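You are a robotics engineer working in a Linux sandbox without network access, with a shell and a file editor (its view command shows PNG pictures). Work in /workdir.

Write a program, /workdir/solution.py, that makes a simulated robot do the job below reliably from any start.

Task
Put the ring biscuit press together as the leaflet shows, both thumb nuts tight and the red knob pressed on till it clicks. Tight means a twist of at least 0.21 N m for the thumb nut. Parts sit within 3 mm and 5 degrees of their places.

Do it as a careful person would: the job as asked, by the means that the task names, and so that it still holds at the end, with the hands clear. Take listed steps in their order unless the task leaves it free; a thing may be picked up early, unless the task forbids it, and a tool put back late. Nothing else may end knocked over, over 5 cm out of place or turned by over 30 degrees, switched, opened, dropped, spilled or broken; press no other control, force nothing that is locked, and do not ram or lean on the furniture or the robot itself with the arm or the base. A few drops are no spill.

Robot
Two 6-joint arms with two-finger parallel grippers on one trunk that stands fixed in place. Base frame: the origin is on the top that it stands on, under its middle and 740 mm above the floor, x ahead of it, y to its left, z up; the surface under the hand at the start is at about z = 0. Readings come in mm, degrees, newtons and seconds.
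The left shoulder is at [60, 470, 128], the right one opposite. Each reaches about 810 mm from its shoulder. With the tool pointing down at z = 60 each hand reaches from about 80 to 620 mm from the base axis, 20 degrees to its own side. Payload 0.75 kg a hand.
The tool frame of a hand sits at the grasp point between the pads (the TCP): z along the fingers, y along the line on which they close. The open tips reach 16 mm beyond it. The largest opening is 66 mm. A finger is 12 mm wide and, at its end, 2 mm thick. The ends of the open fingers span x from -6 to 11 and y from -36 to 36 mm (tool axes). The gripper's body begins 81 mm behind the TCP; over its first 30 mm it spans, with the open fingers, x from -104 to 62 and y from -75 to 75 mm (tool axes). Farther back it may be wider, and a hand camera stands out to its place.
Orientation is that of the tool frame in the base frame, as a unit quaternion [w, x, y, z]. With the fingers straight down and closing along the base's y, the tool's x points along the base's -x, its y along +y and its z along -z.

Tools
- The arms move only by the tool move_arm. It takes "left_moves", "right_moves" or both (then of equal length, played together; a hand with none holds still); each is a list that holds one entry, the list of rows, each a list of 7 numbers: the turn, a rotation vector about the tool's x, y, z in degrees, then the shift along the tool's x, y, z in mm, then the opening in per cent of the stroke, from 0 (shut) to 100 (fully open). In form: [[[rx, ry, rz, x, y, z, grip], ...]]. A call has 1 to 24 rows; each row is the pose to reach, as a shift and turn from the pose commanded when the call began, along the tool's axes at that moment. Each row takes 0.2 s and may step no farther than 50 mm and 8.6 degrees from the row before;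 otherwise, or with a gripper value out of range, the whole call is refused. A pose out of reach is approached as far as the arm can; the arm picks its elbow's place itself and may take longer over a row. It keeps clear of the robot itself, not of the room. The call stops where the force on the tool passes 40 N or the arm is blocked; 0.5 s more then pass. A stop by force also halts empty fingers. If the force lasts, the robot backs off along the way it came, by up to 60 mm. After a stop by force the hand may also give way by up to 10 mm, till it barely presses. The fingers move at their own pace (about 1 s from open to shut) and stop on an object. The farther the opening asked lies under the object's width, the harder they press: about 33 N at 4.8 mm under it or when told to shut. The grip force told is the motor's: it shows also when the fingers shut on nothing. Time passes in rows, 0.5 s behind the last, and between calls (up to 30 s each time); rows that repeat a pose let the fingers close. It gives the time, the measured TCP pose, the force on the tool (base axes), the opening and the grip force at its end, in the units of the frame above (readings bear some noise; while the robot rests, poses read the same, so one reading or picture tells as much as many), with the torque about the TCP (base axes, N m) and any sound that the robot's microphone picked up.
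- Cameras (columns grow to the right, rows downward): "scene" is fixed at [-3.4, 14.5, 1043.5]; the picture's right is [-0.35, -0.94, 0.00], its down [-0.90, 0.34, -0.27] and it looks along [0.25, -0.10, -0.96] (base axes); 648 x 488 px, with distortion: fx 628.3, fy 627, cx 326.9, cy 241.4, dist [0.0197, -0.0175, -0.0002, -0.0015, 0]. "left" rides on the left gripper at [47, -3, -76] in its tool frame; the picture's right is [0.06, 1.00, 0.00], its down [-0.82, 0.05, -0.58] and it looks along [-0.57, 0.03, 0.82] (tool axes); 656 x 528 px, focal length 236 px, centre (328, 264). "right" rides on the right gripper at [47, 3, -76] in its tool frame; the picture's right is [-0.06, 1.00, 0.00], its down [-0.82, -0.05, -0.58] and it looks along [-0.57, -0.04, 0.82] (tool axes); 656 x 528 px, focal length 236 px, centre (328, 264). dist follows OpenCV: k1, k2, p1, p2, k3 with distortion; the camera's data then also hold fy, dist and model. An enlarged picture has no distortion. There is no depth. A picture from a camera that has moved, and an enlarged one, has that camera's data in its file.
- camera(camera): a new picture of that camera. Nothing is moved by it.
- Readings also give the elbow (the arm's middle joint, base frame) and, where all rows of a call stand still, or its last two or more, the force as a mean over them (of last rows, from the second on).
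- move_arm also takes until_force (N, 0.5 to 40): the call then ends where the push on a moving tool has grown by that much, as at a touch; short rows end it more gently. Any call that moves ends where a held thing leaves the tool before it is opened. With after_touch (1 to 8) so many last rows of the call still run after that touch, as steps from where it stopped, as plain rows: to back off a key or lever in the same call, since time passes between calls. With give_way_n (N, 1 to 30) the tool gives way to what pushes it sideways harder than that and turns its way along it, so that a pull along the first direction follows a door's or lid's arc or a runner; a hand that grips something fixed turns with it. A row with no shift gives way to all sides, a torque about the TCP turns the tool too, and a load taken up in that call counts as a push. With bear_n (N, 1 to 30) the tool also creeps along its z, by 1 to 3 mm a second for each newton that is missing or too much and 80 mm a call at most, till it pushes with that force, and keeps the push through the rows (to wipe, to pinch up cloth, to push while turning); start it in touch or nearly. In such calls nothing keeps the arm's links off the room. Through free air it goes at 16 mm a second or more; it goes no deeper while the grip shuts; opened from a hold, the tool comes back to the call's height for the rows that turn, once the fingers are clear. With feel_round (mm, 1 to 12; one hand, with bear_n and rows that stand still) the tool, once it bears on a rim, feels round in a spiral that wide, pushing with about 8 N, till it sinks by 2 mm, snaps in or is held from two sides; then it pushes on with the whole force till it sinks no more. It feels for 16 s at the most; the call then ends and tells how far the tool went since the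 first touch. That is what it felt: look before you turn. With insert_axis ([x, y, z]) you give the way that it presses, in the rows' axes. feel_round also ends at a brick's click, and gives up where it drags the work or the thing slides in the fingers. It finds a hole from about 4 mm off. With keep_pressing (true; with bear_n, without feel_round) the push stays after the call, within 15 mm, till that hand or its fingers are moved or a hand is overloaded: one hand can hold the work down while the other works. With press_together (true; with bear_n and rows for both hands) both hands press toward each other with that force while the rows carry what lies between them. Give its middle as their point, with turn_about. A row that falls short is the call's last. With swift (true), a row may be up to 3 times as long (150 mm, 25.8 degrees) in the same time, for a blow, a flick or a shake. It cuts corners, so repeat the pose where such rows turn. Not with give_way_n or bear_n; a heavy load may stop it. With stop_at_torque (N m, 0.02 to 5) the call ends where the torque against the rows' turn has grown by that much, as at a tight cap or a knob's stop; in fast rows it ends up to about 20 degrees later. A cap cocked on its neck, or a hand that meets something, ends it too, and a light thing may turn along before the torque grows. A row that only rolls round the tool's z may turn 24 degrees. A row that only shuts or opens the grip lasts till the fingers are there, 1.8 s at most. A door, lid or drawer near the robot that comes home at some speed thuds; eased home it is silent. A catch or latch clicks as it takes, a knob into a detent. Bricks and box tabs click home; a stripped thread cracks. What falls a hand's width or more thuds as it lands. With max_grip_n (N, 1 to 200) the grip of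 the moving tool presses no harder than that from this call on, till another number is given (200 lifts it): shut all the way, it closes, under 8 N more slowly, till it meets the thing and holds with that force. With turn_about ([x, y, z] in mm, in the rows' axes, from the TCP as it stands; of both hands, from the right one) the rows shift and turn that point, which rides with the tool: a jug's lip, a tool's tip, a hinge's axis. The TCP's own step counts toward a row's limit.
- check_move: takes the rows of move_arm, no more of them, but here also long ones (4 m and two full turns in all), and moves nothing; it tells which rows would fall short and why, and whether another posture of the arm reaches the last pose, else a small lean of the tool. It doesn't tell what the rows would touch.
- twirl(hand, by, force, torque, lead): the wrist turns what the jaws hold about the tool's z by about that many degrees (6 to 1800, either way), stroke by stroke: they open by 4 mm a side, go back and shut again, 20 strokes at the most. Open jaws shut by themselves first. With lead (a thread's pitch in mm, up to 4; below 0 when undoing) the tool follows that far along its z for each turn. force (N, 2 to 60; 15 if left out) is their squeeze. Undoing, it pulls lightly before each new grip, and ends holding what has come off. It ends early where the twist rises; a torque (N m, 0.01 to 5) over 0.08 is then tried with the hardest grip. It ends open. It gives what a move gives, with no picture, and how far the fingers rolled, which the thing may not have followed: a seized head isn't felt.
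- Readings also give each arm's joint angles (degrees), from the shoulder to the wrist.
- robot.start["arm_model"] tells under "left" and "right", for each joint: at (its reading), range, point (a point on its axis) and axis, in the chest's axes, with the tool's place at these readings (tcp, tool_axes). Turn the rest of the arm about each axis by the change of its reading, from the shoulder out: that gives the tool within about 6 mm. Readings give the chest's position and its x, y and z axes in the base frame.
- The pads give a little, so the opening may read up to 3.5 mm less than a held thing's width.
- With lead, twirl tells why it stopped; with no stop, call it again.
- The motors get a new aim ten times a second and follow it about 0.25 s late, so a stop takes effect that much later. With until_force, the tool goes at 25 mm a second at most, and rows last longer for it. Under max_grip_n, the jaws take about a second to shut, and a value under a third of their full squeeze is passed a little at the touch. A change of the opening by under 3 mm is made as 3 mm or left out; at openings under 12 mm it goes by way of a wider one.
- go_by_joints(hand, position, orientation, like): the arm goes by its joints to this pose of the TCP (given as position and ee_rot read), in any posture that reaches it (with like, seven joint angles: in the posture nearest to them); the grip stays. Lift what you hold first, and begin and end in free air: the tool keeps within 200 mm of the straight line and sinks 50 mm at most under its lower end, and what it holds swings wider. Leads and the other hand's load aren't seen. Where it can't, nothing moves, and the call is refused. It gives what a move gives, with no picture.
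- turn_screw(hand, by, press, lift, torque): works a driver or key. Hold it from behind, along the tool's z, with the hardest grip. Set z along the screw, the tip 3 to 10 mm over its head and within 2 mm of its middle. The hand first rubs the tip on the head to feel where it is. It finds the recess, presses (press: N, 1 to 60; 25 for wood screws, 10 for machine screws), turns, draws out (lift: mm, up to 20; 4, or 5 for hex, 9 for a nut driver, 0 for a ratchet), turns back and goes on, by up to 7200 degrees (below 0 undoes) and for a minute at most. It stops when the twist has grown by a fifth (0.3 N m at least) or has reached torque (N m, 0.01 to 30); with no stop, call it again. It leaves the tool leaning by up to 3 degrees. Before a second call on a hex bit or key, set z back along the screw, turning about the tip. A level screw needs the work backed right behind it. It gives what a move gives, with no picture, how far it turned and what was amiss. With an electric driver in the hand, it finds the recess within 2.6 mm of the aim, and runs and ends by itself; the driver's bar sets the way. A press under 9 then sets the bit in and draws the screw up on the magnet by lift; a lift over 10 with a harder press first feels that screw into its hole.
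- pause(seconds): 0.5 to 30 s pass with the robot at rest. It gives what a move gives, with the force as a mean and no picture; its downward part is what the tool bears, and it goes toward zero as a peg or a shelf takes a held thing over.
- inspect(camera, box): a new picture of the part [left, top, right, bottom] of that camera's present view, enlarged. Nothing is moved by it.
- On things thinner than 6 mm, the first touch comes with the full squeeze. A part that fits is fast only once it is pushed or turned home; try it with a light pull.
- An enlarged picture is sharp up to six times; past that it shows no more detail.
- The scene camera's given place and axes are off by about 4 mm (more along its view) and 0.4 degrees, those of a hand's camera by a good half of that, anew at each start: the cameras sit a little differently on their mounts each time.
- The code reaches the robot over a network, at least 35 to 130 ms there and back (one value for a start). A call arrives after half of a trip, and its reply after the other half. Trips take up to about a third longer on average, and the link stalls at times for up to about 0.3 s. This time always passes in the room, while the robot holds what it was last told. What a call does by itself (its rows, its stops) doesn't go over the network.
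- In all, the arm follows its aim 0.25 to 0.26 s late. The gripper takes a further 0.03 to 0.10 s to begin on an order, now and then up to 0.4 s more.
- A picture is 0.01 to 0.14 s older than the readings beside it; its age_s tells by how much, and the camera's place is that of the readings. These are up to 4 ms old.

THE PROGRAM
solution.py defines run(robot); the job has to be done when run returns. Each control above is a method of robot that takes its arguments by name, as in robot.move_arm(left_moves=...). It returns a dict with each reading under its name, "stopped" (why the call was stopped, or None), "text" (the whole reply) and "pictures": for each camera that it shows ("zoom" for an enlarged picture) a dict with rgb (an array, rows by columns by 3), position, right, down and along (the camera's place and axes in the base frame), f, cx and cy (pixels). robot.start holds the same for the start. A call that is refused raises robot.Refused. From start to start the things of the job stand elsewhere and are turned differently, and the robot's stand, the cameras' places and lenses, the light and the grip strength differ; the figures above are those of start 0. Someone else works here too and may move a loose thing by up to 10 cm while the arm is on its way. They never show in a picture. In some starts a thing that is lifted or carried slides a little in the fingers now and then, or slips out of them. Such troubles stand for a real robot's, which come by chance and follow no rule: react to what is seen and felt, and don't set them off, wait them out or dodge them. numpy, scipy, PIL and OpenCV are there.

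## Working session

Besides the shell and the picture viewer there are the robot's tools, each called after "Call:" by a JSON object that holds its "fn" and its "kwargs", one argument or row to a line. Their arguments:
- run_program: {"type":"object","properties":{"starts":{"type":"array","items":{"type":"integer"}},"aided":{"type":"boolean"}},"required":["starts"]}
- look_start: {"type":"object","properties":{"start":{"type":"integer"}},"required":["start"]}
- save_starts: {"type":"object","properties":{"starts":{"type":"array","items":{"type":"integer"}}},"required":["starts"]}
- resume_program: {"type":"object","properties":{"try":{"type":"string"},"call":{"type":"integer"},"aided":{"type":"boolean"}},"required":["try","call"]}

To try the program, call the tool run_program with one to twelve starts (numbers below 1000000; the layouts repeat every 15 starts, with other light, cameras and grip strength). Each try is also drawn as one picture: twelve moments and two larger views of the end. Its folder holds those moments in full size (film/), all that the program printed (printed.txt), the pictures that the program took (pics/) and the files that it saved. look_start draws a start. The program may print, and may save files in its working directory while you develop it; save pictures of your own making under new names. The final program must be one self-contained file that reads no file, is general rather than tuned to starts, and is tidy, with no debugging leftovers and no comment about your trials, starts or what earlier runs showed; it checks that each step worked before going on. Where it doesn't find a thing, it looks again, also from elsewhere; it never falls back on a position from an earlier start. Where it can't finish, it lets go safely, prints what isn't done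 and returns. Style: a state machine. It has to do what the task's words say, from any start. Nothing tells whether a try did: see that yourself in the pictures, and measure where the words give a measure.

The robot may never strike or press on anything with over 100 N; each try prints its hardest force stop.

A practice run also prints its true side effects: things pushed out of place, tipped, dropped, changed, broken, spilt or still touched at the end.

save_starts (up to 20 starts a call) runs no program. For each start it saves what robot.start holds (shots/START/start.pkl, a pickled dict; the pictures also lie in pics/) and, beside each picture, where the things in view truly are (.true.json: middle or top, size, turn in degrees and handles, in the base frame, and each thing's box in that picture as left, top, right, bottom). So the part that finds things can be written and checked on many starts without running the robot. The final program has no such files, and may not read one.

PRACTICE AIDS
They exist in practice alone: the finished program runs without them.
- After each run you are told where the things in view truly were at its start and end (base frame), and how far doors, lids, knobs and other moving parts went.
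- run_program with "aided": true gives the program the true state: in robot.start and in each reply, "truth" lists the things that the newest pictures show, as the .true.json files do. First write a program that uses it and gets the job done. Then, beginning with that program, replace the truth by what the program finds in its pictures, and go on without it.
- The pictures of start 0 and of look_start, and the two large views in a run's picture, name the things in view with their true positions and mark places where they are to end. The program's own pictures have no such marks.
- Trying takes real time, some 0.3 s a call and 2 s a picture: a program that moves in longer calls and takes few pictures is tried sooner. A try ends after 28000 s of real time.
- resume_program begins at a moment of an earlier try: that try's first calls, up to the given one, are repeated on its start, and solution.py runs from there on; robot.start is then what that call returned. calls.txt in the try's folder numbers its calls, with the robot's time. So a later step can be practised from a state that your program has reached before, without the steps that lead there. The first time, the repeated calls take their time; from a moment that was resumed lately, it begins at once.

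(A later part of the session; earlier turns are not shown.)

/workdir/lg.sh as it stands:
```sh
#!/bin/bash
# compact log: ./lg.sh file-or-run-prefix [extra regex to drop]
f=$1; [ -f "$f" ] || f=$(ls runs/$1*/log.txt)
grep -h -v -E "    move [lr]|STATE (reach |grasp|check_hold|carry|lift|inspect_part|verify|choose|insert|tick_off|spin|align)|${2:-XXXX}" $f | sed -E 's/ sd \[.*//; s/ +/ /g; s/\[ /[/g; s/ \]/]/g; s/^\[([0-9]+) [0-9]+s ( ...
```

```bash
cd /workdir && W=170 ./lg.sh 025_start71 | grep -n -i -E "nut|trouble|INJECT" | tail -90
```

```text
531:538 2307 fit f118_check_hold_nut ['left'] score 0.46 n 182 shift [0.44 -0.1 6.3] turn [-0.43 0.25 0.01]
533:538 2307 fit f118_check_hold_nut ['left'] score 0.34 n 271 shift [-5.72 3.01 -4.35] turn [0.62 1.14 0.05]
535:538 2308 fit f118_check_hold_nut ['left'] score 0.37 n 230 shift [-0.38 -1.15 -10.97] turn [-6.57 -12.09 -0.6]
537:538 2310 fit f118_check_hold_nut ['left'] score 0.35 n 181 shift [-2.42 1.55 -8.06] turn [9.34 15.16 -0.04]
539:538 2312 fit f118_check_hold_nut ['left'] score 0.37 n 177 shift [-2.09 1.33 -6.78] turn [1.94 3.09 0.54]
541:538 2313 fit f118_check_hold_nut ['left'] score 0.46 n 184 shift [-0.98 0.53 -6.67] turn [10.24 16.04 0.15]
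543:538 2314 fit f118_check_hold_nut ['left'] score 0.46 n 176 shift [0.39 -0.23 -5.75] turn [2.41 3.42 0.29]
545:538 2315 fit f118_check_hold_nut ['left'] score 0.45 n 177 shift [0.49 -0.38 -3.87] turn [-5.46 -9.2 0.43]
547:538 2316 fit f118_check_hold_nut ['left'] score 0.35 n 189 shift [1.3 -1.04 -4.94] turn [-2.83 -7.22 1.1]
549:538 2316 fit f118_check_hold_nut ['left'] score 0.46 n 181 shift [-1.31 0.74 -0.38] turn [7.9 13.39 -0.32]
551:538 2317 fit f118_check_hold_nut ['left'] score 0.47 n 182 shift [0.03 -0.09 -0.37] turn [0.16 0.77 -0.01]
553:538 2318 fit f118_check_hold_nut ['left'] score 0.47 n 185 shift [1.23 -0.85 -0.73] turn [-7.66 -11.78 0.31]
555:538 2318 fit f118_check_hold_nut ['left'] score 0.30 n 200 shift [12.03 -6 -6] turn [-5.12 -13.06 -0.6]
557:538 2319 fit f118_check_hold_nut ['left'] score 0.35 n 170 shift [-1.56 -0.15 0.98] turn [0.93 -1.82 -1.74]
559:538 2320 fit f118_check_hold_nut ['left'] score 0.32 n 259 shift [9.08 -5.37 -4.49] turn [-6.56 -12.2 -0.69]
561:538 2320 fit f118_check_hold_nut ['left'] score 0.28 n 306 shift [1.36 -1.37 -4.29] turn [-0.05 0.64 1.58]
563:538 2321 fit f118_check_hold_nut ['left'] score 0.33 n 317 shift [3.09 -2.69 -7.8] turn [1.83 2.57 3.45]
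565:538 2322 fit f118_check_hold_nut ['left'] score 0.37 n 302 shift [5.34 -3.31 -8.75] turn [10.43 15.97 0.49]
567:538 2322 fit f118_check_hold_nut ['left'] score 0.32 n 264 shift [4.99 -3.2 -10.62] turn [3.58 5.41 0.15]
569:538 2323 fit f118_check_hold_nut ['left'] score 0.30 n 352 shift [0.54 -0.71 -8.16] turn [9.93 15.62 -0.21]
574:542 2357 fit f119_align_nut ['left', 'right'] score 0.68 n 91 shift [0.34 -0.8 -1.13] turn [-0.84 -1.21 -0.03]
576:542 2358 fit f119_align_nut ['left', 'right'] score 0.68 n 90 shift [0.32 -0.87 6.06] turn [1.03 0.56 0.03]
582:551 2382 fit f121_verify_nut ['left', 'right'] score 0.34 n 174 shift [-0.06 -0.27 -0.25] turn [0.11 -0.02 -0]
584:551 2384 fit f121_verify_nut ['left', 'right'] score 0.70 n 149 shift [-0.15 0.43 -8.72] turn [-0.23 -0.27 -0]
586:551 2387 fit f121_verify_nut ['left', 'right'] score 0.70 n 149 shift [-0.48 0.26 -17.44] turn [-0.31 -0.31 -0]
588:551 2389 fit f121_verify_nut ['left', 'right'] score 0.65 n 149 shift [-0.66 0.06 -26.08] turn [-0.24 -0.84 0]
591:551 2390 STATE reach_nut ('nut', 1)
592:556 2422 fit f123_reach_nut_stand ['right'] score 0.70 n 620 shift [0.87 -1.21 -0.21] turn [-0.21 -0.12 -0.03]
595:561 2449 TROUBLE spin the hand lost its hold on it: None
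596:561 2449 STATE recover ('nut', 1)
597:562 2452 STATE survey ('nut', 1)
606:582 2497 STATE audit ('nut', 1)
609:584 2507 fit f127_audit_nut ['left', 'right'] score 0.29 n 136 shift [-0.31 -0.57 -1.27] turn [0.35 -0.03 0]
611:584 2507 fit f127_audit_nut ['left', 'right'] score 0.64 n 102 shift [0.2 -0.23 -8.92] turn [-0.06 -0.61 -0]
613:584 2509 fit f127_audit_nut ['left', 'right'] score 0.62 n 102 shift [-0.06 -0.37 -17.51] turn [1.28 0.29 0.01]
615:584 2509 fit f127_audit_nut ['left', 'right'] score 0.36 n 145 shift [1.5 -6.11 -10.12] turn [15.36 -1.07 -0.06]
617:584 2510 STATE search ('nut', 1)
618:584 2510 STATE reach_nut ('nut', 1)
619:587 2527 fit f129_reach_nut_stand ['right'] score 0.73 n 639 shift [0.78 -0.95 -0.02] turn [-0.12 -0.11 -0.11]
621:590 2538 TROUBLE spin the hand lost its hold on it: None
622:590 2538 STATE recover ('nut', 1)
623:591 2540 STATE survey ('nut', 1)
632:611 2589 STATE audit ('nut', 1)
635:613 2600 fit f133_audit_nut ['left', 'right'] score 0.26 n 136 shift [-0.43 -0.08 -1.32] turn [0.07 0.06 -0]
637:613 2601 fit f133_audit_nut ['left', 'right'] score 0.67 n 94 shift [0.73 0.97 -9.02] turn [0.33 -1.07 -0]
639:613 2602 fit f133_audit_nut ['left', 'right'] score 0.66 n 95 shift [0.72 0.99 -17.99] turn [0.37 -0.89 0]
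641:613 2603 fit f133_audit_nut ['left', 'right'] score 0.44 n 122 shift [-1.5 -10.04 -20.76] turn [7.66 2.67 -0]
643:613 2603 STATE search ('nut', 1)
644:613 2603 STATE reach_nut ('nut', 1)
645:616 2623 fit f135_reach_nut_stand ['right'] score 0.72 n 631 shift [0.61 -0.79 -0.1] turn [-0.11 -0.1 -0.14]
647:620 2637 TROUBLE spin the hand lost its hold on it: None
648:620 2637 STATE recover ('nut', 1)
649:621 2639 STATE survey ('nut', 1)
658:641 2685 STATE audit ('nut', 1)
661:643 2695 fit f139_audit_nut ['left', 'right'] score 0.21 n 137 shift [0.2 -0.21 -0.44] turn [0.25 0.14 -0]
663:643 2695 fit f139_audit_nut ['left', 'right'] score 0.65 n 99 shift [0.88 0.75 -8.98] turn [0.42 -0.7 0]
665:643 2696 fit f139_audit_nut ['left', 'right'] score 0.64 n 100 shift [0.84 0.79 -17.93] turn [0.44 -0.49 0]
667:643 2697 fit f139_audit_nut ['left', 'right'] score 0.32 n 139 shift [2.56 -2.9 -10.05] turn [15 0.05 -0.12]
669:643 2697 STATE search ('nut', 1)
670:643 2697 STATE reach_nut ('nut', 1)
671:646 2715 fit f141_reach_nut_stand ['right'] score 0.70 n 638 shift [0.68 -0.6 0.03] turn [-0.09 -0.13 -0.07]
673:649 2727 TROUBLE spin the hand lost its hold on it: None
674:649 2727 STATE recover ('nut', 1)
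675:650 2731 STATE survey ('nut', 1)
684:670 2782 STATE audit ('nut', 1)
687:672 2793 fit f145_audit_nut ['left', 'right'] score 0.27 n 132 shift [-0.53 -0.14 -1.07] turn [0.06 0.16 0]
689:672 2794 fit f145_audit_nut ['left', 'right'] score 0.61 n 97 shift [0.3 -0.23 -9.02] turn [-0.03 -0.81 -0]
691:672 2794 fit f145_audit_nut ['left', 'right'] score 0.60 n 100 shift [0.23 -0.08 -17.92] turn [0.44 -0.22 -0]
693:672 2795 fit f145_audit_nut ['left', 'right'] score 0.42 n 112 shift [-2.65 -10.9 -20.27] turn [8.81 6.45 -0.01]
695:672 2795 STATE search ('nut', 1)
696:672 2795 STATE reach_nut ('nut', 1)
697:675 2812 fit f147_reach_nut_stand ['right'] score 0.73 n 635 shift [0.47 -0.45 0.03] turn [-0.08 -0.11 -0.1]
708:693 2921 STATE tighten ('nut', 1)
711:705 2969 STATE tighten ('nut', 1)
714:717 3019 STATE tighten ('nut', 1)
717:729 3064 STATE tighten ('nut', 1)
722:741 3114 STATE tighten ('nut', 1)
727:753 3159 STATE tighten ('nut', 1)
732:765 3206 STATE tighten ('nut', 1)
733:777 3252 TROUBLE tighten it does not come tight
734:777 3252 STATE recover ('nut', 1)
735:777 3252 STATE survey ('nut', 1)
744:796 3294 STATE audit ('nut', 1)
745:796 3294 STATE search ('nut', 1)
746:796 3294 STATE reach_nut ('nut', 1)
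747:799 3310 fit f151_reach_nut_stand ['right'] score 0.71 n 639 shift [0.46 -0.6 -0.25] turn [-0.14 -0.1 -0.07]
750:801 3315 STATE tighten ('nut', 1)
751:813 3353 TROUBLE tighten it does not come tight
752:813 3353 STATE finish ('nut', 1)
753:813 3353 STATE recover ('nut', 1)
```

```bash
cd /workdir && cat src/h_plan.py
```

```text
# ---------------------------------------------------------------- what is in the way

ROOM_SIDE, ROOM_BACK = 568.0, 640.0
FIXTURES = [Body('post', Pose(), Shape().turned([(0, 0), (50, 0), (50, 50), (36, 50), (36, 125), (0, 125)])),
            Body('boom', Pose(about(Y, -17), 100 * Z), Shape().turned([(0, 0), (26, 0), (26, 550), (0, 550)])),
            Body('head', Pose(p=(-125, 0, 640)), Shape().turned([(0, 0), (80, 0), (80, 85), (0, 85)]))]
FIXTURES += [Body('foot', Pose(p=flat(p)), Shape().turned([(0, 0), (110, 0), (110, 28), (125, 28), (125, 90), (0, 90)]))
             for p in SHOULDERS.values()]


def arm_balls(shoulder, tools, width, held=None):
    """Centres (for each pose), radii and wanted margins of the balls that fill an arm and what it holds."""
    hand = np.vstack([finger_balls(width), palm_balls(width)] + ([] if held is None else [filling(held)]))
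    joints = chain(shoulder, joints_for(shoulder, tools))[1]
    links = [joints[:, i, None] + (joints[:, i + 1, None] - joints[:, i, None]) * np.linspace(first, 1, 6)[:, None]
             for i, first in ((1, 0.45), (2, 0.2))]
    radii = np.concatenate([hand[:, 3], [42] * 5 + [52] + [38] * 6])
    margins = np.concatenate([np.interp(hand[:, 2], [-70, 10], [8, 1.0]), [12] * 12])
    return np.concatenate([tools(hand[:, :3])] + links, 1), radii, margins


def filling(body):
    """Balls that roughly fill a body."""
    balls = []
    for solid in body.shape.solids:
        half = np.array([*np.broadcast_to(solid.size, 2), (solid.high - solid.low) / 2])
        radius = max(half.min(), 4.0)
        steps = [np.linspace(-h, h, int(2 * h / radius / 1.5) + 1 + (h > 0)) for h in np.maximum(half - radius, 0)]
        grid = np.stack(np.meshgrid(*steps), -1).reshape(-1, 3)
        if solid.round:
            grid[:, :2] *= np.minimum(1, max(half[0] - radius, 0) / (norm(grid[:, :2]) + 1e-6))[:, None]
        centres = body.pose(grid + [*solid.centre, solid.low + half[2]])
        balls.append(np.column_stack([centres, np.full(len(grid), radius)]))
    return np.vstack(balls)


class World:
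    """The stand, the parts in place on it, the loose parts and the other things on the table.
    Ghosts are parts that a closer look did not bear out."""

    def __init__(self):
        self.stand, self.placed, self.loose, self.others, self.ghosts = None, {}, [], [], []

    @property
    def press(self):
        return [self.stand, *self.placed.values()] if self.stand else []

    @property
    def bodies(self):
        return self.press + self.loose + self.others

    @property
    def back_wall(self):
        """The leaflet stands just before the wall."""
        return next((body.middle[0] + 112 for body in self.others if body.kind == 'leaflet'), ROOM_BACK)

    def distances(self, centres, skip=(), balls=None):
        """How far each point is from the table, the walls, the things and, if given, a set of balls."""
        x, y, z = np.moveaxis(centres, -1, 0)
        found = np.minimum.reduce([self.back_wall - x, ROOM_SIDE - np.abs(y), z])
        for body in self.bodies + FIXTURES:
            near = norm(centres - body.middle) < body.radius + 80
            if near.any() and not any(body is other for other in skip):
                found[near] = np.minimum(found[near], body.distance(centres[near]))
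        return found if balls is None else np.minimum(found, ball_distances(centres, balls))

    def slack(self, arm, tools, width, skip=(), balls=None, held=None):
        """For each pose the least clearance of the arm, as a share of the margin that is wanted."""
        centres, radii, margins = arm_balls(arm.shoulder, tools, width, held)
        return ((self.distances(centres, skip, balls) - radii) / margins).min(1)

    def ground(self, x, y):
        """The height of the table, a board or the stand's base at each place."""
        heights = np.zeros(TABLE_HIGH[::-1] - TABLE_LOW[::-1], np.float32)
        for body in [body for body in self.others if body.kind == 'board'] + self.press[:1]:
            base = body.shape.solids[0]
            outline = body.pose(np.array([(1, 1, 0), (1, -1, 0), (-1, -1, 0), (-1, 1, 0)]) * [*base.size - 3, 0])
            cv2.fillConvexPoly(heights, np.int32(outline[:, :2] - TABLE_LOW), round(base.high + 0.5))
        if self.stand:
            cv2.circle(heights, np.int32(self.stand.pose.p[:2] - TABLE_LOW), 30, 23, 8)
        return cv2.remap(heights, np.float32(x - TABLE_LOW[0]), np.float32(y - TABLE_LOW[1]), cv2.INTER_NEAREST)

    def free_spots(self, part):
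        """A few bare places on the table where a part is in nobody's way, best first."""
        spots = np.array([(x, y, 4.0) for x in range(90, 500, 15) for y in range(-400, 401, 15)])
        room = np.min([body.distance(spots) + 20 * (body.kind == 'board') for body in self.bodies + FIXTURES
                       if body is not part], 0)
        costs = np.maximum(part.radius + 45 - room, 0) / 5 + np.maximum(200 - norm(spots - self.stand.pose.p), 0) / 15
        costs += norm(spots - part.middle) / 150 + np.maximum(np.abs(spots[:, 1]) - 330, 0) / 20
        costs[room < part.shape.high[0] + 28] = np.inf
        chosen = []
        while np.isfinite(costs.min()) and len(chosen) < 4:
            chosen.append(flat(spots[np.argmin(costs)]))
            costs[norm(spots - chosen[-1]) < 90] = np.inf
        return chosen

    def on_stand(self, body):
        """Whether a loose part lies where the press is to be built."""
        points = self.stand.pose.local(filling(body)[:, :3])
        return np.any((np.abs(points[:, 0]) < 95) & (np.abs(points[:, 1]) < 48))


def ball_distances(points, balls):
    centres, radii = balls
    squares = np.sum(points ** 2, -1)[..., None] - 2 * points @ centres.T + np.sum(centres ** 2, -1)
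    return (np.sqrt(np.maximum(squares, 0)) - radii).min(-1)


def space_of(arm, tools=None):
    """The balls of an arm where it is, or at poses that it is to take, grown for safety."""
    centres, radii, _ = arm_balls(arm.shoulder, Pose.join([arm.pose if tools is None else tools]), OPEN, arm.held)
    index = np.arange(len(radii))
    wanted = np.flatnonzero((radii > 8) | (index < 8) | (index >= len(finger_balls(OPEN))) & (index % 3 == 0))
    return centres[:, wanted].reshape(-1, 3), np.tile(radii[wanted] + 10, len(centres))


def posture_cost(arm, tools):
    """How awkward each pose is for the arm; infinite where it is out of reach."""
    q = arm.model.joints(tools, rounds=1)
    cost = (np.maximum(55 - q[..., 2], 0) / 20) ** 2 + (np.maximum(q[..., 2] - 145, 0) / 25) ** 2
    cost += (np.maximum(35 - q[..., 4], 0) / 20) ** 2 + (np.maximum(q[..., 4] - 105, 0) / 15) ** 2
    cost += (q[..., 3] / 110) ** 2 + (q[..., 5] / 150) ** 4
    return np.where(np.all((q > JOINT_LOW) & (q < JOINT_HIGH), -1), cost, np.inf)


def crowding(slack):
    return np.where(slack > 0.3, 1.5 * np.maximum(2 - slack, 0) ** 2, np.inf)


def cheapest(costs, extra, limit=np.inf, tries=40):
    """The index and total of the least cost, where extra(index) adds a part that is slow to work out."""
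    best, least = None, limit
    for index in np.argsort(costs)[:tries]:
        if costs[index] >= least:
            break
        total = costs[index] + extra(index)
        if total < least:
            best, least = index, total
    return best, (np.inf if best is None else least)


# ---------------------------------------------------------------- routes

def by_joints(arm, start, end):
    first, last = joints_for(arm.shoulder, start), joints_for(arm.shoulder, end)
    shares = np.linspace(0, 1, int(np.abs(last - first).max() / 1.5) + 2)
    return chain(arm.shoulder, first + np.outer(shares, last - first))[0]


def route(world, arm, goal):
    """A clear path to a pose: straight out of the start, by the joints, and straight into the goal."""
    start, other = arm.pose, space_of(arm.rig.other(arm))
    width = max(arm.width, arm.opening)
    held = arm.held and arm.held.at(arm.held.pose @ Pose(p=-KINDS[arm.held.kind].slide * Z))

    def survey(tools):
        centres, radii, _ = arm_balls(arm.shoulder, tools, width, held)
        return centres, world.distances(centres, balls=other) - radii

    end_centres, end_room = survey(Pose.join([start, goal]))

    def clear(path, margin=14.0):
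        q = joints_for(arm.shoulder, path)
        low, high = np.minimum(JOINT_LOW, q[[0, -1]].min(0)) - 4, np.maximum(JOINT_HIGH, q[[0, -1]].max(0)) + 4
        if np.any((q < low) | (q > high)) or np.abs(np.diff(q, axis=0)).max() > 20:
            return False
        centres, room = survey(path[::2])
        wanted = (end_room[:, None] - 1.5 + 0.12 * norm(centres - end_centres[:, None])).min(0)
        return np.all(room >= np.minimum(wanted, margin))

    def exits(pose):
        """Ends of straight ways out of a pose, each with a cost; a narrow way costs more."""
        back = unit(flat(-pose.axis) + 1e-3 * flat(arm.shoulder - pose.p))
        shifts = [40 * Z, 90 * Z, 160 * Z, -60 * pose.axis, -130 * pose.axis, 70 * back, 130 * back + 30 * Z]
        ways = [straight(pose, pose.shifted(shift)) for shift in shifts]
        return [(pose, 0)] + [(way[-1], norm(way.p[-1] - pose.p) + 400 * (not clear(way))) for way in ways
                              if np.isfinite(posture_cost(arm, way[-1])) and clear(way, 6.0)]

    pairs = sorted(((first + norm(a.p - b.p) + last, [a, b]) for (a, first), (b, last)
                    in product(exits(start), exits(goal))), key=lambda pair: pair[0])
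    random = np.random.default_rng(0)
    trials = [stops for _, stops in pairs]
    for k in range(240):
        a, b = trials[random.integers(len(pairs))]
        middle = (joints_for(arm.shoulder, a) + joints_for(arm.shoulder, b)) / 2
        middle += [0, -12, 0, 0, 0, 0] + random.normal(size=6) * np.array([8, 8, 10, 15, 15, 20]) * (1 + k / 100)
        trials.append([a, chain(arm.shoulder, np.clip(middle, JOINT_LOW, JOINT_HIGH))[0], b])
    for stops in trials:
        legs = [by_joints(arm, a, b) for a, b in zip(stops, stops[1:])]
        if all(clear(leg) for leg in legs):
            return Pose.join([straight(start, stops[0]), *legs, straight(stops[-1], goal)])
    raise Trouble('no clear way for the %s arm' % arm.side)


# ---------------------------------------------------------------- grips

APPROACH, HOVER = 50.0, 9.0


def holds_of(name):
    """Ways to hold a part: the tool's pose in the part's frame, its lean from the part's axis, and a cost."""
    kind = KINDS[name]
    for lean in np.arange(-45, 46, 7.5) if kind.plate else np.arange(-172.5, 180, 7.5):
        R = tool_rotation(0, lean)
        for rank, place in enumerate(kind.holds):
            if kind.plate:
                point = [place, 0, 4.3 + (finger_balls(0)[:8, :3] - PAD).dot(-R[2]).max()]
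                yield Pose(R, point - R @ PAD), lean, (place / 14) ** 2 + (lean / 40) ** 2
            else:
                for short in (0, 3) if 50 < abs(lean) < 130 else (0,):
                    cost = 0.4 * rank + ((abs(lean) - 33) / 45) ** 2 + short / 4
                    yield Pose(R, Z * place - R @ (PAD + Z * short)), lean, cost


def spun(body):
    """The poses in which a part looks the same as it does now."""
    kind, pose = KINDS[body.kind], body.pose
    if not kind.plate:
        pose = Pose(about(Z, heading(pose.axis)) @ about(Y, angle(pose.axis, Z)), pose.p)
    poses = [pose]
    if kind.reversible:
        poses.append(pose @ Pose().turned(about(Y, 180), body.centre))
    return Pose.join([each @ Pose(about(Z, TURNS[::12] if kind.plate else TURNS)) for each in poses])


class Goal:
    """Poses in which a part may be let go, how far above them it comes in, and how far it may fall at most."""

    def __init__(self, poses, rise, lean=(-180, 180), fall=0.0, seat=False):
        self.poses, self.lean, self.fall, self.seat = poses, lean, fall, seat
        self.heights = np.linspace(0, rise, int(rise / (5 if fall else 20)) + 2)


def seat_goal(world, step):
    name, side = step
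    kind = KINDS[name]
    poses = world.stand.pose @ Pose(about(Z, TURNS[::12] if kind.plate else TURNS), (side * POST_X, 0, kind.seat))
    return Goal(poses, kind.gates[0] + HOVER, kind.lean, kind.fall, seat=True)


def table_goals(world, part):
    """Goals on the table, those first that leave the part upright."""
    sketch = sketch_of(part.kind)
    for tilt in KINDS[part.kind].rests:
        R = np.concatenate([about(Z, TURNS) @ about(Y, tilt) @ about(Z, spin) for spin in ((0, 180) if tilt else (0,))])
        for spot in world.free_spots(part):
            yield Goal(sketch.rested(Pose(R, spot - R @ part.centre), world)[0], 40.0)


class Grip:
    """A plan: the tool's pose at the pick, the part's pose in the tool, and where the part goes."""

    def __init__(self, arm, part, pick, in_hand, goal, target, cost):
        self.arm, self.part, self.pick, self.in_hand = arm, part, pick, in_hand
        self.goal, self.target, self.cost = goal, target, cost


def gape(name, spare):
    return min(KINDS[name].width + spare, OPEN)


def way_in(tools, goal):
    """How far back along the fingers the hand comes in from outside the posts."""
    under = np.maximum(POST_TOP - tools.p[..., 2] - goal.heights[-1], 0) * goal.seat
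    return np.minimum(under, 45 / (norm(flat(tools.axis)) + 0.01))


def put_costs(arm, goal, hold):
    tools = goal.poses @ hold
    tops = tools.shifted(Z * goal.heights[-1])
    passed = Pose.join([tools, tops, tops.shifted(-way_in(tools, goal)[:, None] * tools.axis)])
    return posture_cost(arm, passed).reshape(3, -1).mean(0)


def put_crowding(world, arm, part, goal, target, hold):
    """The cost of what is near the hand as it brings a part, lets go and leaves; and how far the part has to fall."""
    width, tool = gape(part.kind, 8), target @ hold
    costs = crowding(world.slack(arm, tool.shifted(np.outer(goal.heights, Z)), width, [part]))
    totals = np.maximum.accumulate(costs[::-1])[::-1] + goal.heights / 10
    totals[goal.heights > goal.fall] = np.inf
    lowest = np.argmin(totals)
    if not goal.fall and np.isfinite(totals[lowest]):
        backs = tool.shifted(np.outer(np.linspace(15, max(way_in(tool, goal), 45), 5), -tool.axis))
        leaving = world.slack(arm, backs, width, [part])
        coming = world.slack(arm, backs.shifted(Z * goal.heights[-1]), width, [part], held=part.at(hold.inv()))
        totals[lowest] += crowding(np.minimum(leaving, coming)).max() / 2
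    return totals[lowest], goal.heights[lowest]


def pick_crowding(world, arm, part, tool):
    shifts = np.vstack([np.outer([0, 15, 30, APPROACH], -tool.axis), np.outer([20, APPROACH], Z)])
    return crowding(world.slack(arm, tool.shifted(shifts), gape(part.kind, 16), [part])).max()


def blindness(world, arm, part, tool):
    """The cost of other things hiding a part from the hand's camera as it comes."""
    eye, points = tool(arm.mount.p - APPROACH * Z), part.pose(sketch_of(part.kind).inner)
    hidden = np.logical_or.reduce([body.blocks(points, eye) for body in world.bodies if body is not part])
    return 3 * ramp(hidden.mean(), 0.25, 0.8)


def plan_put(world, arm, part, goal, hold, limit=np.inf):
    """The best of a goal's poses for a part that is held in a certain way, and its cost; or None."""
    index, cost = cheapest(put_costs(arm, goal, hold),
                           lambda i: put_crowding(world, arm, part, goal, goal.poses[i], hold)[0], limit)
    return None if index is None else (goal.poses[index], cost)


def plan_grip(world, arms, part, goal, shunned=()):
    """The best way for one of the arms to take a part and bring it to a goal, or None."""
    kind, poses, options = KINDS[part.kind], spun(part), []
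    bare, palm, fingers = part.at(Pose()), palm_balls(kind.width), finger_balls(kind.width + 3)
    arms = [arm for arm in arms if norm(part.middle - arm.shoulder) < 760]
    for hold, lean, cost in holds_of(part.kind):
        if not goal.lean[0] <= lean <= goal.lean[1] or np.min(bare.distance(hold(palm[:, :3])) - palm[:, 3]) < 5 \
                or np.min(bare.distance(hold(fingers[:, :3])) - fingers[:, 3]) < 0:
            continue
        picks = poses @ hold
        picks = picks[picks.axis[:, 2] < -0.2]
        for arm in arms if len(picks) else ():
            passed = Pose.join([picks.shifted(shift) for shift in (0 * Z, -APPROACH * picks.axis, APPROACH * Z)])
            costs = cost + posture_cost(arm, passed).reshape(3, -1).mean(0) + 3 * picks.R[:, 2, 1] ** 2
            costs += max(-np.sign(arm.shoulder[1]) * part.middle[1], 0) / 40
            costs += sum(2.0 * (picks.gap(failed)[1] < 25) for failed in shunned)
            if np.isfinite(costs.min()):
                options.append((costs.min(), put_costs(arm, goal, hold).min(), arm, hold, picks, costs))
    best = None
    for least_pick, least_put, arm, hold, picks, costs in sorted(options, key=lambda option: option[0] + option[1]):
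        limit = best.cost if best else np.inf
        if least_pick + least_put >= limit:
            break
        index, cost = cheapest(costs, lambda i: sum(rate(world, arm, part, picks[i])
                                                    for rate in (pick_crowding, blindness)), limit - least_put)
        put = None if index is None else plan_put(world, arm, part, goal, hold, limit - cost)
        if put:
            best = Grip(arm, part, picks[index], hold.inv(), goal, put[0], cost + put[1])
    return best


def plan_aside(world, arms, part, goal=None, shunned=()):
    """A way to put a part down elsewhere: if a goal is given, so that it can be brought there next,
    or else stands more upright than now."""
    spare, start = None, part.pose
    for aside in table_goals(world, part):
        grip = plan_grip(world, arms, part, aside, shunned)
        if grip and goal:
            part.pose = grip.target
            onward = plan_grip(world, arms, part, goal)
            part.pose = start
            if not onward:
                spare = spare or (grip if angle(grip.target.axis, Z) < angle(start.axis, Z) - 30 else None)
                continue
        if grip:
            return grip
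    return spare


class Turning:
    """A way to turn a nut: the hand swings clockwise about the post, from a first azimuth through an arc."""
    GAPE, DRAWN_BACK = 38.0, Pose(p=-27 * Z)

    def __init__(self, arm, point, lean, first=0.0, arc=0.0):
        self.arm, self.point, self.lean, self.first, self.arc = arm, point, lean, first, arc

    def tools(self, turn, drop=0.0):
        R = tool_rotation(self.first - turn, self.lean)
        return Pose(R, self.point - np.multiply.outer(drop, Z) - R @ PAD)


def plan_turning(world, arms, nut, point):
    """A long and easy swing of a hand about a nut, with the pads at a point."""
    options, turns = [], np.arange(0, 720, 7.5)
    for arm, lean in product(arms, (0, 5, 10, 15, 19, 23, 27, 33)):
        tools = Turning(arm, point, lean).tools(turns)
        slack = world.slack(arm, tools, Turning.GAPE, [nut])
        costs = posture_cost(arm, tools) + 8 * np.maximum(1.3 - slack, 0) ** 2
        fine = (costs < 6) & np.isfinite(posture_cost(arm, tools @ Turning.DRAWN_BACK))
        fine[1:] &= np.abs(np.diff(joints_for(arm.shoulder, tools), axis=0)).max(1) < 15
        for first, steps in product(range(48), range(5, 33)):
            swept = slice(first, first + steps + 1)
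            if fine[swept].all():
                options.append((costs[swept].mean() + 0.15 * costs[swept].max() + lean / 12 + 50 / steps,
                                Turning(arm, point, lean, -turns[first], 7.5 * steps)))
    if not options:
        raise Trouble('no way to turn the nut')
    return min(options, key=lambda option: option[0])[1]


def plan_push(world, arms, knob, top):
    """An arm and a pose for pushing down on the knob with the shut fingertips."""
    turns, tilts = [part.ravel() for part in np.meshgrid(TURNS, np.arange(0, 46, 5.0))]
    R = tool_rotation(turns, tilts)
    tools, options = Pose(R, top - R @ TIP), []
    for arm in arms:
        costs = np.maximum(posture_cost(arm, tools.shifted(25 * Z)), posture_cost(arm, tools)) + (tilts / 25) ** 2
        index, cost = cheapest(costs + norm(arm.pose.p - top) / 300,
                               lambda i: crowding(world.slack(arm, tools[i:i + 1], 0, [knob]))[0])
        if index is not None:
            options.append((cost, arm, tools[index]))
    if not options:
        raise Trouble('no way to push on the knob')
    return min(options, key=lambda option: option[0])[1:]


def plan_look(world, arm, point, distance, cost_of, balls):
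    """A pose from which the hand's camera sees a point beside the fingers; cost_of rates the lines of sight."""
    sight = about(Y, -13) @ Z
    turns, tilts, spans = [part.ravel() for part in np.meshgrid(TURNS, np.arange(-15, 76, 10.0), [1, 1.25])]
    R = tool_rotation(turns, tilts)
    tools = Pose(R, point - apply(R, arm.mount.p + np.outer(spans * distance, sight)))
    costs = posture_cost(arm, tools) + cost_of(R @ sight) + 2 * (spans - 1) + norm(tools.p - arm.pose.p) / 600

    def near(i):
        return crowding(world.slack(arm, tools[i:i + 1], OPEN, balls=balls) / 2.5)[0] \
            + 20 * (world.distances(tools[i](PAD[None]))[0] < 35)

    index, _ = cheapest(costs, near, tries=200)
    if index is None:
        raise Trouble('no place to look from')
    return tools[index]
```

```bash
cd /workdir && W=220 ./lg.sh 025_start71 "fit f" | sed -n '/nut/,$p' | grep -n -v "zzz" | awk '/STATE|TROUBLE|INJECT|truth|plan|grip|loose|stock/' | tail -150 | head -110; ls runs/025_start71 | tail -80 | tr '\n' ' '
```

```text
196:294 1305 truth [260.0, 40.0, 243.0] tilt 1 yaw 34.0 mine-truth [-2.68 3.65 -46.62] tilt 0.3
199:305 1343 truth [262.0, 43.0, 169.0] tilt 0 yaw 34.0 mine-truth [-3.46 2.91 0.17] tilt 0.4
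201:305 1344 plan sleeve [329 286 51] tilt 179 left seat cost 0.1 pad [-0 0 68] lean 23 pick q [-29 -11 135 -14 36 32] put q [-64 -2 109 4 52 -10] at [252.8 106.84 85]
202:308 1354 truth [332.0, 285.0, 51.0] tilt 0 yaw -90.0 mine-truth [-2.15 2.79 -0.94] tilt 179.6
204:314 1367 truth [329.0, 282.0, 101.0] tilt 0 yaw -92.0 mine-truth [-1.71 3.25 -0.76] tilt 0.2
205:314 1367 truth [329.0, 282.0, 101.0] tilt 0 yaw -92.0 mine-truth [-1.67 3.21 -0.83] tilt 0.2
206:314 1368 truth [329.0, 282.0, 101.0] tilt 0 yaw -92.0 mine-truth [-1.5 3.03 -1.15] tilt 0.4
207:314 1368 truth [329.0, 282.0, 101.0] tilt 0 yaw -92.0 mine-truth [-1.51 3.01 -10.27] tilt 0.3
208:314 1369 truth [329.0, 282.0, 101.0] tilt 0 yaw -92.0 mine-truth [-1.39 2.85 -25.37] tilt 1.3
210:318 1391 truth [254.0, 103.0, 276.0] tilt 1 yaw -95.0 mine-truth [-2.69 2.4 -0.61] tilt 0.6
211:318 1393 truth [254.0, 103.0, 276.0] tilt 1 yaw -95.0 mine-truth [-2.67 2.34 -0.73] tilt 0.5
212:318 1394 truth [254.0, 103.0, 276.0] tilt 1 yaw -95.0 mine-truth [-2.61 2.28 -0.88] tilt 0.4
213:318 1395 truth [254.0, 103.0, 276.0] tilt 1 yaw -95.0 mine-truth [-2.49 2.4 -15.34] tilt 0.5
214:318 1397 truth [254.0, 103.0, 276.0] tilt 1 yaw -95.0 mine-truth [-2.36 2.33 -26.57] tilt 0.7
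218:342 1462 truth [255.0, 103.0, 128.0] tilt 0 yaw -96.0 mine-truth [-2.24 3.41 -0.82] tilt 0.1
220:342 1465 plan sleeve [330 346 51] tilt 176 left seat cost 0.6 pad [-0 0 68] lean 38 pick q [-11 -22 152 -58 23 75] put q [-80 24 77 38 69 -81] at [262.61 -16.77 85]
221:345 1477 truth [331.0, 344.0, 51.0] tilt 0 yaw -90.0 mine-truth [-1.19 2.34 -1.18] tilt 179.5
223:351 1489 truth [331.0, 344.0, 103.0] tilt 1 yaw -90.0 mine-truth [-1.7 3.07 -0.3] tilt 0.8
224:351 1490 truth [331.0, 344.0, 103.0] tilt 1 yaw -90.0 mine-truth [-1.62 3.02 -0.36] tilt 0.8
225:351 1490 truth [331.0, 344.0, 103.0] tilt 1 yaw -90.0 mine-truth [-1.46 2.89 -0.5] tilt 0.9
226:351 1490 truth [331.0, 344.0, 103.0] tilt 1 yaw -90.0 mine-truth [-1.25 3.1 -21.84] tilt 0.9
228:356 1520 truth [267.0, -24.0, 278.0] tilt 2 yaw -57.0 mine-truth [-3.86 3.21 1.33] tilt 2.0
229:356 1520 truth [267.0, -24.0, 278.0] tilt 2 yaw -57.0 mine-truth [-3.85 3.22 1.07] tilt 1.9
230:356 1521 truth [267.0, -24.0, 278.0] tilt 2 yaw -57.0 mine-truth [-3.81 3.72 0.28] tilt 2.4
231:356 1522 truth [267.0, -24.0, 278.0] tilt 2 yaw -57.0 mine-truth [-3.47 2.95 -14.07] tilt 1.9
235:382 1590 truth [266.0, -20.0, 128.0] tilt 0 yaw -56.0 mine-truth [-3.61 2.88 -0.27] tilt 0.1
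237:382 1591 plan bridge [265 387 17] tilt 9 left seat cost 0.3 pad [-0 0 10.9] lean 8 pick q [-8 -13 147 -23 45 100] put q [-64 17 74 -3 81 22] at [257.71 45.04 170]
238:386 1607 truth [268.0, 385.0, 13.0] tilt 5 yaw -91.0 mine-truth [-2.6 3.65 -0.53] tilt 5.5
241:392 1625 truth [268.0, 387.0, 63.0] tilt 5 yaw -91.0 mine-truth [-2.76 2.94 -0.8] tilt 5.3
242:392 1625 truth [268.0, 387.0, 63.0] tilt 5 yaw -91.0 mine-truth [-2.65 2.87 -1] tilt 4.7
244:396 1650 truth [262.0, 42.0, 245.0] tilt 4 yaw -84.0 mine-truth [-3.26 3.19 0.83] tilt 1.4
245:396 1650 truth [262.0, 42.0, 245.0] tilt 4 yaw -84.0 mine-truth [-3.26 3.19 0.82] tilt 1.4
246:396 1651 truth [262.0, 42.0, 245.0] tilt 4 yaw -84.0 mine-truth [-3.25 3.19 0.81] tilt 1.4
251:418 1716 truth [261.0, 42.0, 176.0] tilt 0 yaw -85.0 mine-truth [-2.82 3.2 -0.28] tilt 0.1
253:418 1719 plan nut [372 193 12] tilt 42 left seat cost 0.3 pad [0 0 12] lean 45 pick q [-42 21 103 3 54 -45] put q [-78 -8 114 45 53 -74] at [252.8 106.84 189]
254:421 1734 truth [375.0, 191.0, 11.0] tilt 38 yaw 106.0 mine-truth [-4.2 2.27 2.14] tilt 38.6
257:427 1752 truth [374.0, 191.0, 58.0] tilt 38 yaw 105.0 mine-truth [-3.02 2.76 -0.32] tilt 38.3
258:427 1752 truth [374.0, 191.0, 58.0] tilt 38 yaw 105.0 mine-truth [-2.97 2.75 -0.41] tilt 38.2
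259:427 1752 truth [374.0, 191.0, 58.0] tilt 38 yaw 105.0 mine-truth [-2.92 2.74 -0.48] tilt 38.2
261:428 1761 INJECTED DROP nut [291 126 215] tilt 10
263:430 1765 TROUBLE carry let go on purpose
264:430 1765 STATE recover ('nut', -1)
265:431 1767 STATE survey ('nut', -1)
273:450 1816 STATE audit ('nut', -1)
274:452 1833 truth [261.0, 42.0, 176.0] tilt 0 yaw -85.0 mine-truth [-3.17 3.74 0.1] tilt 0.3
275:452 1833 STATE search ('nut', -1)
276:452 1834 plan nut [373 361 9] tilt 9 left seat cost 0.6 pad [-0 0 14] lean 23 pick q [-9 4 131 -28 38 56] put q [-64 -4 101 4 61 -9] at [252.8 106.84 189]
277:455 1844 truth [377.0, 360.0, 9.0] tilt 10 yaw -129.0 mine-truth [-3.88 4.05 1.27] tilt 10.0
280:461 1859 truth [375.0, 360.0, 59.0] tilt 10 yaw -127.0 mine-truth [-3.07 3.39 -0.3] tilt 10.3
281:461 1860 truth [375.0, 360.0, 59.0] tilt 10 yaw -127.0 mine-truth [-2.93 3.2 -0.55] tilt 10.3
282:461 1860 truth [375.0, 360.0, 59.0] tilt 10 yaw -127.0 mine-truth [-2.84 3.13 -0.66] tilt 10.2
284:465 1879 truth [259.0, 103.0, 222.0] tilt 1 yaw -136.0 mine-truth [-3.52 3.42 0.44] tilt 1.5
285:465 1880 truth [259.0, 103.0, 222.0] tilt 1 yaw -136.0 mine-truth [-3.49 3.37 0.36] tilt 1.5
288:476 1908 truth [256.0, 104.0, 197.0] tilt 0 yaw -136.0 mine-truth [-3.34 3.05 0.49] tilt 0.3
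290:476 1909 STATE reach_nut ('nut', -1)
302:498 2063 STATE tighten ('nut', -1)
304:508 2100 STATE check_nut ('nut', -1)
305:510 2104 truth [256.0, 104.0, 190.0] tilt 0 yaw -160.0 mine-truth [-3.38 3.19 -0.14] tilt 0.4
306:510 2189 TROUBLE choose no way to take it
307:510 2189 STATE recover ('nut', 1)
308:510 2189 STATE survey ('nut', 1)
315:529 2266 STATE audit ('nut', 1)
316:529 2266 STATE search ('nut', 1)
317:529 2268 plan nut [410 148 9] tilt 5 left seat cost 0.1 pad [-0 0 12] lean 23 pick q [-47 20 108 21 30 -31] put q [-67 18 72 -1 68 4] at [262.61 -16.77 189]
318:532 2291 truth [416.0, 145.0, 8.0] tilt 180 yaw 155.0 mine-truth [-4.47 3.5 -3.34] tilt 1.2
321:538 2306 truth [415.0, 147.0, 52.0] tilt 179 yaw 155.0 mine-truth [-2.85 3.35 -4.28] tilt 2.1
322:538 2307 truth [415.0, 147.0, 52.0] tilt 179 yaw 155.0 mine-truth [-2.61 3.23 -4.54] tilt 1.9
323:538 2307 truth [415.0, 147.0, 52.0] tilt 179 yaw 155.0 mine-truth [-3.38 3.42 1.92] tilt 132.6
324:538 2308 truth [415.0, 147.0, 52.0] tilt 179 yaw 155.0 mine-truth [2.64 -1.19 -6.16] tilt 132.7
325:538 2310 truth [415.0, 147.0, 52.0] tilt 179 yaw 155.0 mine-truth [0.92 1.28 -4.87] tilt 86.1
326:538 2312 truth [415.0, 147.0, 52.0] tilt 179 yaw 155.0 mine-truth [1.2 1.05 -5.26] tilt 85.3
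327:538 2313 truth [415.0, 147.0, 52.0] tilt 179 yaw 155.0 mine-truth [1.9 0.46 -6.76] tilt 54.9
328:538 2314 truth [415.0, 147.0, 52.0] tilt 179 yaw 155.0 mine-truth [2.52 0.13 -7.26] tilt 54.8
329:538 2315 truth [415.0, 147.0, 52.0] tilt 179 yaw 155.0 mine-truth [1.58 0.59 -6.54] tilt 54.7
330:538 2316 truth [415.0, 147.0, 52.0] tilt 179 yaw 155.0 mine-truth [1.14 0.69 -8.41] tilt 36.6
331:538 2316 truth [415.0, 147.0, 52.0] tilt 179 yaw 155.0 mine-truth [-2.86 3.31 -4.26] tilt 2.1
332:538 2317 truth [415.0, 147.0, 52.0] tilt 179 yaw 155.0 mine-truth [-2.95 3.35 -4.21] tilt 2.3
333:538 2318 truth [415.0, 147.0, 52.0] tilt 179 yaw 155.0 mine-truth [-3.1 3.44 -4.1] tilt 2.5
334:538 2318 truth [415.0, 147.0, 52.0] tilt 179 yaw 155.0 mine-truth [6.49 -0.94 -8.51] tilt 17.3
335:538 2319 truth [415.0, 147.0, 52.0] tilt 179 yaw 155.0 mine-truth [-8.07 5.53 -0.33] tilt 45.0
336:538 2320 truth [415.0, 147.0, 52.0] tilt 179 yaw 155.0 mine-truth [1.9 0.76 -4.34] tilt 47.2
337:538 2320 truth [415.0, 147.0, 52.0] tilt 179 yaw 155.0 mine-truth [-6.15 4.99 -2.52] tilt 76.6
338:538 2321 truth [415.0, 147.0, 52.0] tilt 179 yaw 155.0 mine-truth [-4.38 3.69 -4.36] tilt 94.2
339:538 2322 truth [415.0, 147.0, 52.0] tilt 179 yaw 155.0 mine-truth [-1.71 2.86 -3.7] tilt 125.1
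340:538 2322 truth [415.0, 147.0, 52.0] tilt 179 yaw 155.0 mine-truth [-1.31 2.53 -4.15] tilt 127.5
341:538 2323 truth [415.0, 147.0, 52.0] tilt 179 yaw 155.0 mine-truth [-4.73 4.41 -0.53] tilt 154.6
343:542 2357 truth [269.0, -19.0, 220.0] tilt 179 yaw 117.0 mine-truth [-3.05 3.29 -4.2] tilt 1.7
344:542 2358 truth [269.0, -19.0, 220.0] tilt 179 yaw 117.0 mine-truth [-3.07 3.38 -4] tilt 1.7
347:551 2382 truth [266.0, -20.0, 190.0] tilt 180 yaw 116.0 mine-truth [-3.44 2.96 6.75] tilt 0.1
348:551 2384 truth [266.0, -20.0, 190.0] tilt 180 yaw 116.0 mine-truth [-3.53 3.67 -4.72] tilt 0.4
349:551 2387 truth [266.0, -20.0, 190.0] tilt 180 yaw 116.0 mine-truth [-3.86 3.49 -4.44] tilt 0.4
350:551 2389 truth [266.0, -20.0, 190.0] tilt 180 yaw 116.0 mine-truth [-4.05 3.3 -4.08] tilt 0.9
352:551 2390 STATE reach_nut ('nut', 1)
355:561 2449 TROUBLE spin the hand lost its hold on it: None
356:561 2449 STATE recover ('nut', 1)
357:562 2452 STATE survey ('nut', 1)
363:582 2497 STATE audit ('nut', 1)
364:584 2507 truth [266.0, -21.0, 190.0] tilt 180 yaw 0.0 mine-truth [-3.69 3.66 5.73] tilt 0.4
365:584 2507 truth [266.0, -21.0, 190.0] tilt 180 yaw 0.0 mine-truth [-3.18 4 -4.92] tilt 0.6
366:584 2509 truth [266.0, -21.0, 190.0] tilt 180 yaw 0.0 mine-truth [-3.45 3.86 -4.51] tilt 1.3
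367:584 2509 truth [266.0, -21.0, 190.0] tilt 180 yaw 0.0 mine-truth [-1.89 -1.88 11.88] tilt 15.4
368:584 2510 STATE search ('nut', 1)
369:584 2510 STATE reach_nut ('nut', 1)
371:590 2538 TROUBLE spin the hand lost its hold on it: None
372:590 2538 STATE recover ('nut', 1)
373:591 2540 STATE survey ('nut', 1)
379:611 2589 STATE audit ('nut', 1)
380:613 2600 truth [266.0, -20.0, 190.0] tilt 180 yaw 120.0 mine-truth [-3.81 3.15 5.68] tilt 0.1
381:613 2601 truth [266.0, -20.0, 190.0] tilt 180 yaw 120.0 mine-truth [-2.66 4.21 -5.02] tilt 1.1
382:613 2602 truth [266.0, -20.0, 190.0] tilt 180 yaw 120.0 mine-truth [-2.67 4.23 -4.99] tilt 1.0
f149_survey_stand.jpg f149_survey_stand.pkl f150_survey_stand.jpg f150_survey_stand.pkl f151_reach_nut_stand.jpg f151_reach_nut_stand.pkl film film.png log.txt model.pkl moves.txt pics printed.txt solution.py stock_001_scene.jpg stock_001_scene.pkl stock_002_left.jpg stock_002_left.pkl stock_003_right.jpg stock_003_right.pkl stock_014_scene.jpg stock_014_scene.pkl stock_015_left.jpg stock_015_left.pkl stock_016_right.jpg stock_016_right.pkl stock_029_scene.jpg stock_029_scene.pkl stock_030_left.jpg stock_030_left.pkl stock_031_right.jpg stock_031_right.pkl stock_045_scene.jpg stock_045_scene.pkl stock_046_left.jpg stock_046_left.pkl stock_047_right.jpg stock_047_right.pkl stock_098_scene.jpg stock_098_scene.pkl stock_099_left.jpg stock_099_left.pkl stock_100_right.jpg stock_100_right.pkl stock_113_scene.jpg stock_113_scene.pkl stock_114_left.jpg stock_114_left.pkl stock_115_right.jpg stock_115_right.pkl stock_124_scene.jpg stock_124_scene.pkl stock_125_left.jpg stock_125_left.pkl stock_126_right.jpg stock_126_right.pkl stock_130_scene.jpg stock_130_scene.pkl stock_131_left.jpg stock_131_left.pkl stock_132_right.jpg stock_132_right.pkl stock_136_scene.jpg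 stock_136_scene.pkl stock_137_left.jpg stock_137_left.pkl stock_138_right.jpg stock_138_right.pkl stock_142_scene.jpg stock_142_scene.pkl stock_143_left.jpg stock_143_left.pkl stock_144_right.jpg stock_144_right.pkl stock_148_scene.jpg stock_148_scene.pkl stock_149_left.jpg stock_149_left.pkl stock_150_right.jpg stock_150_right.pkl 
```

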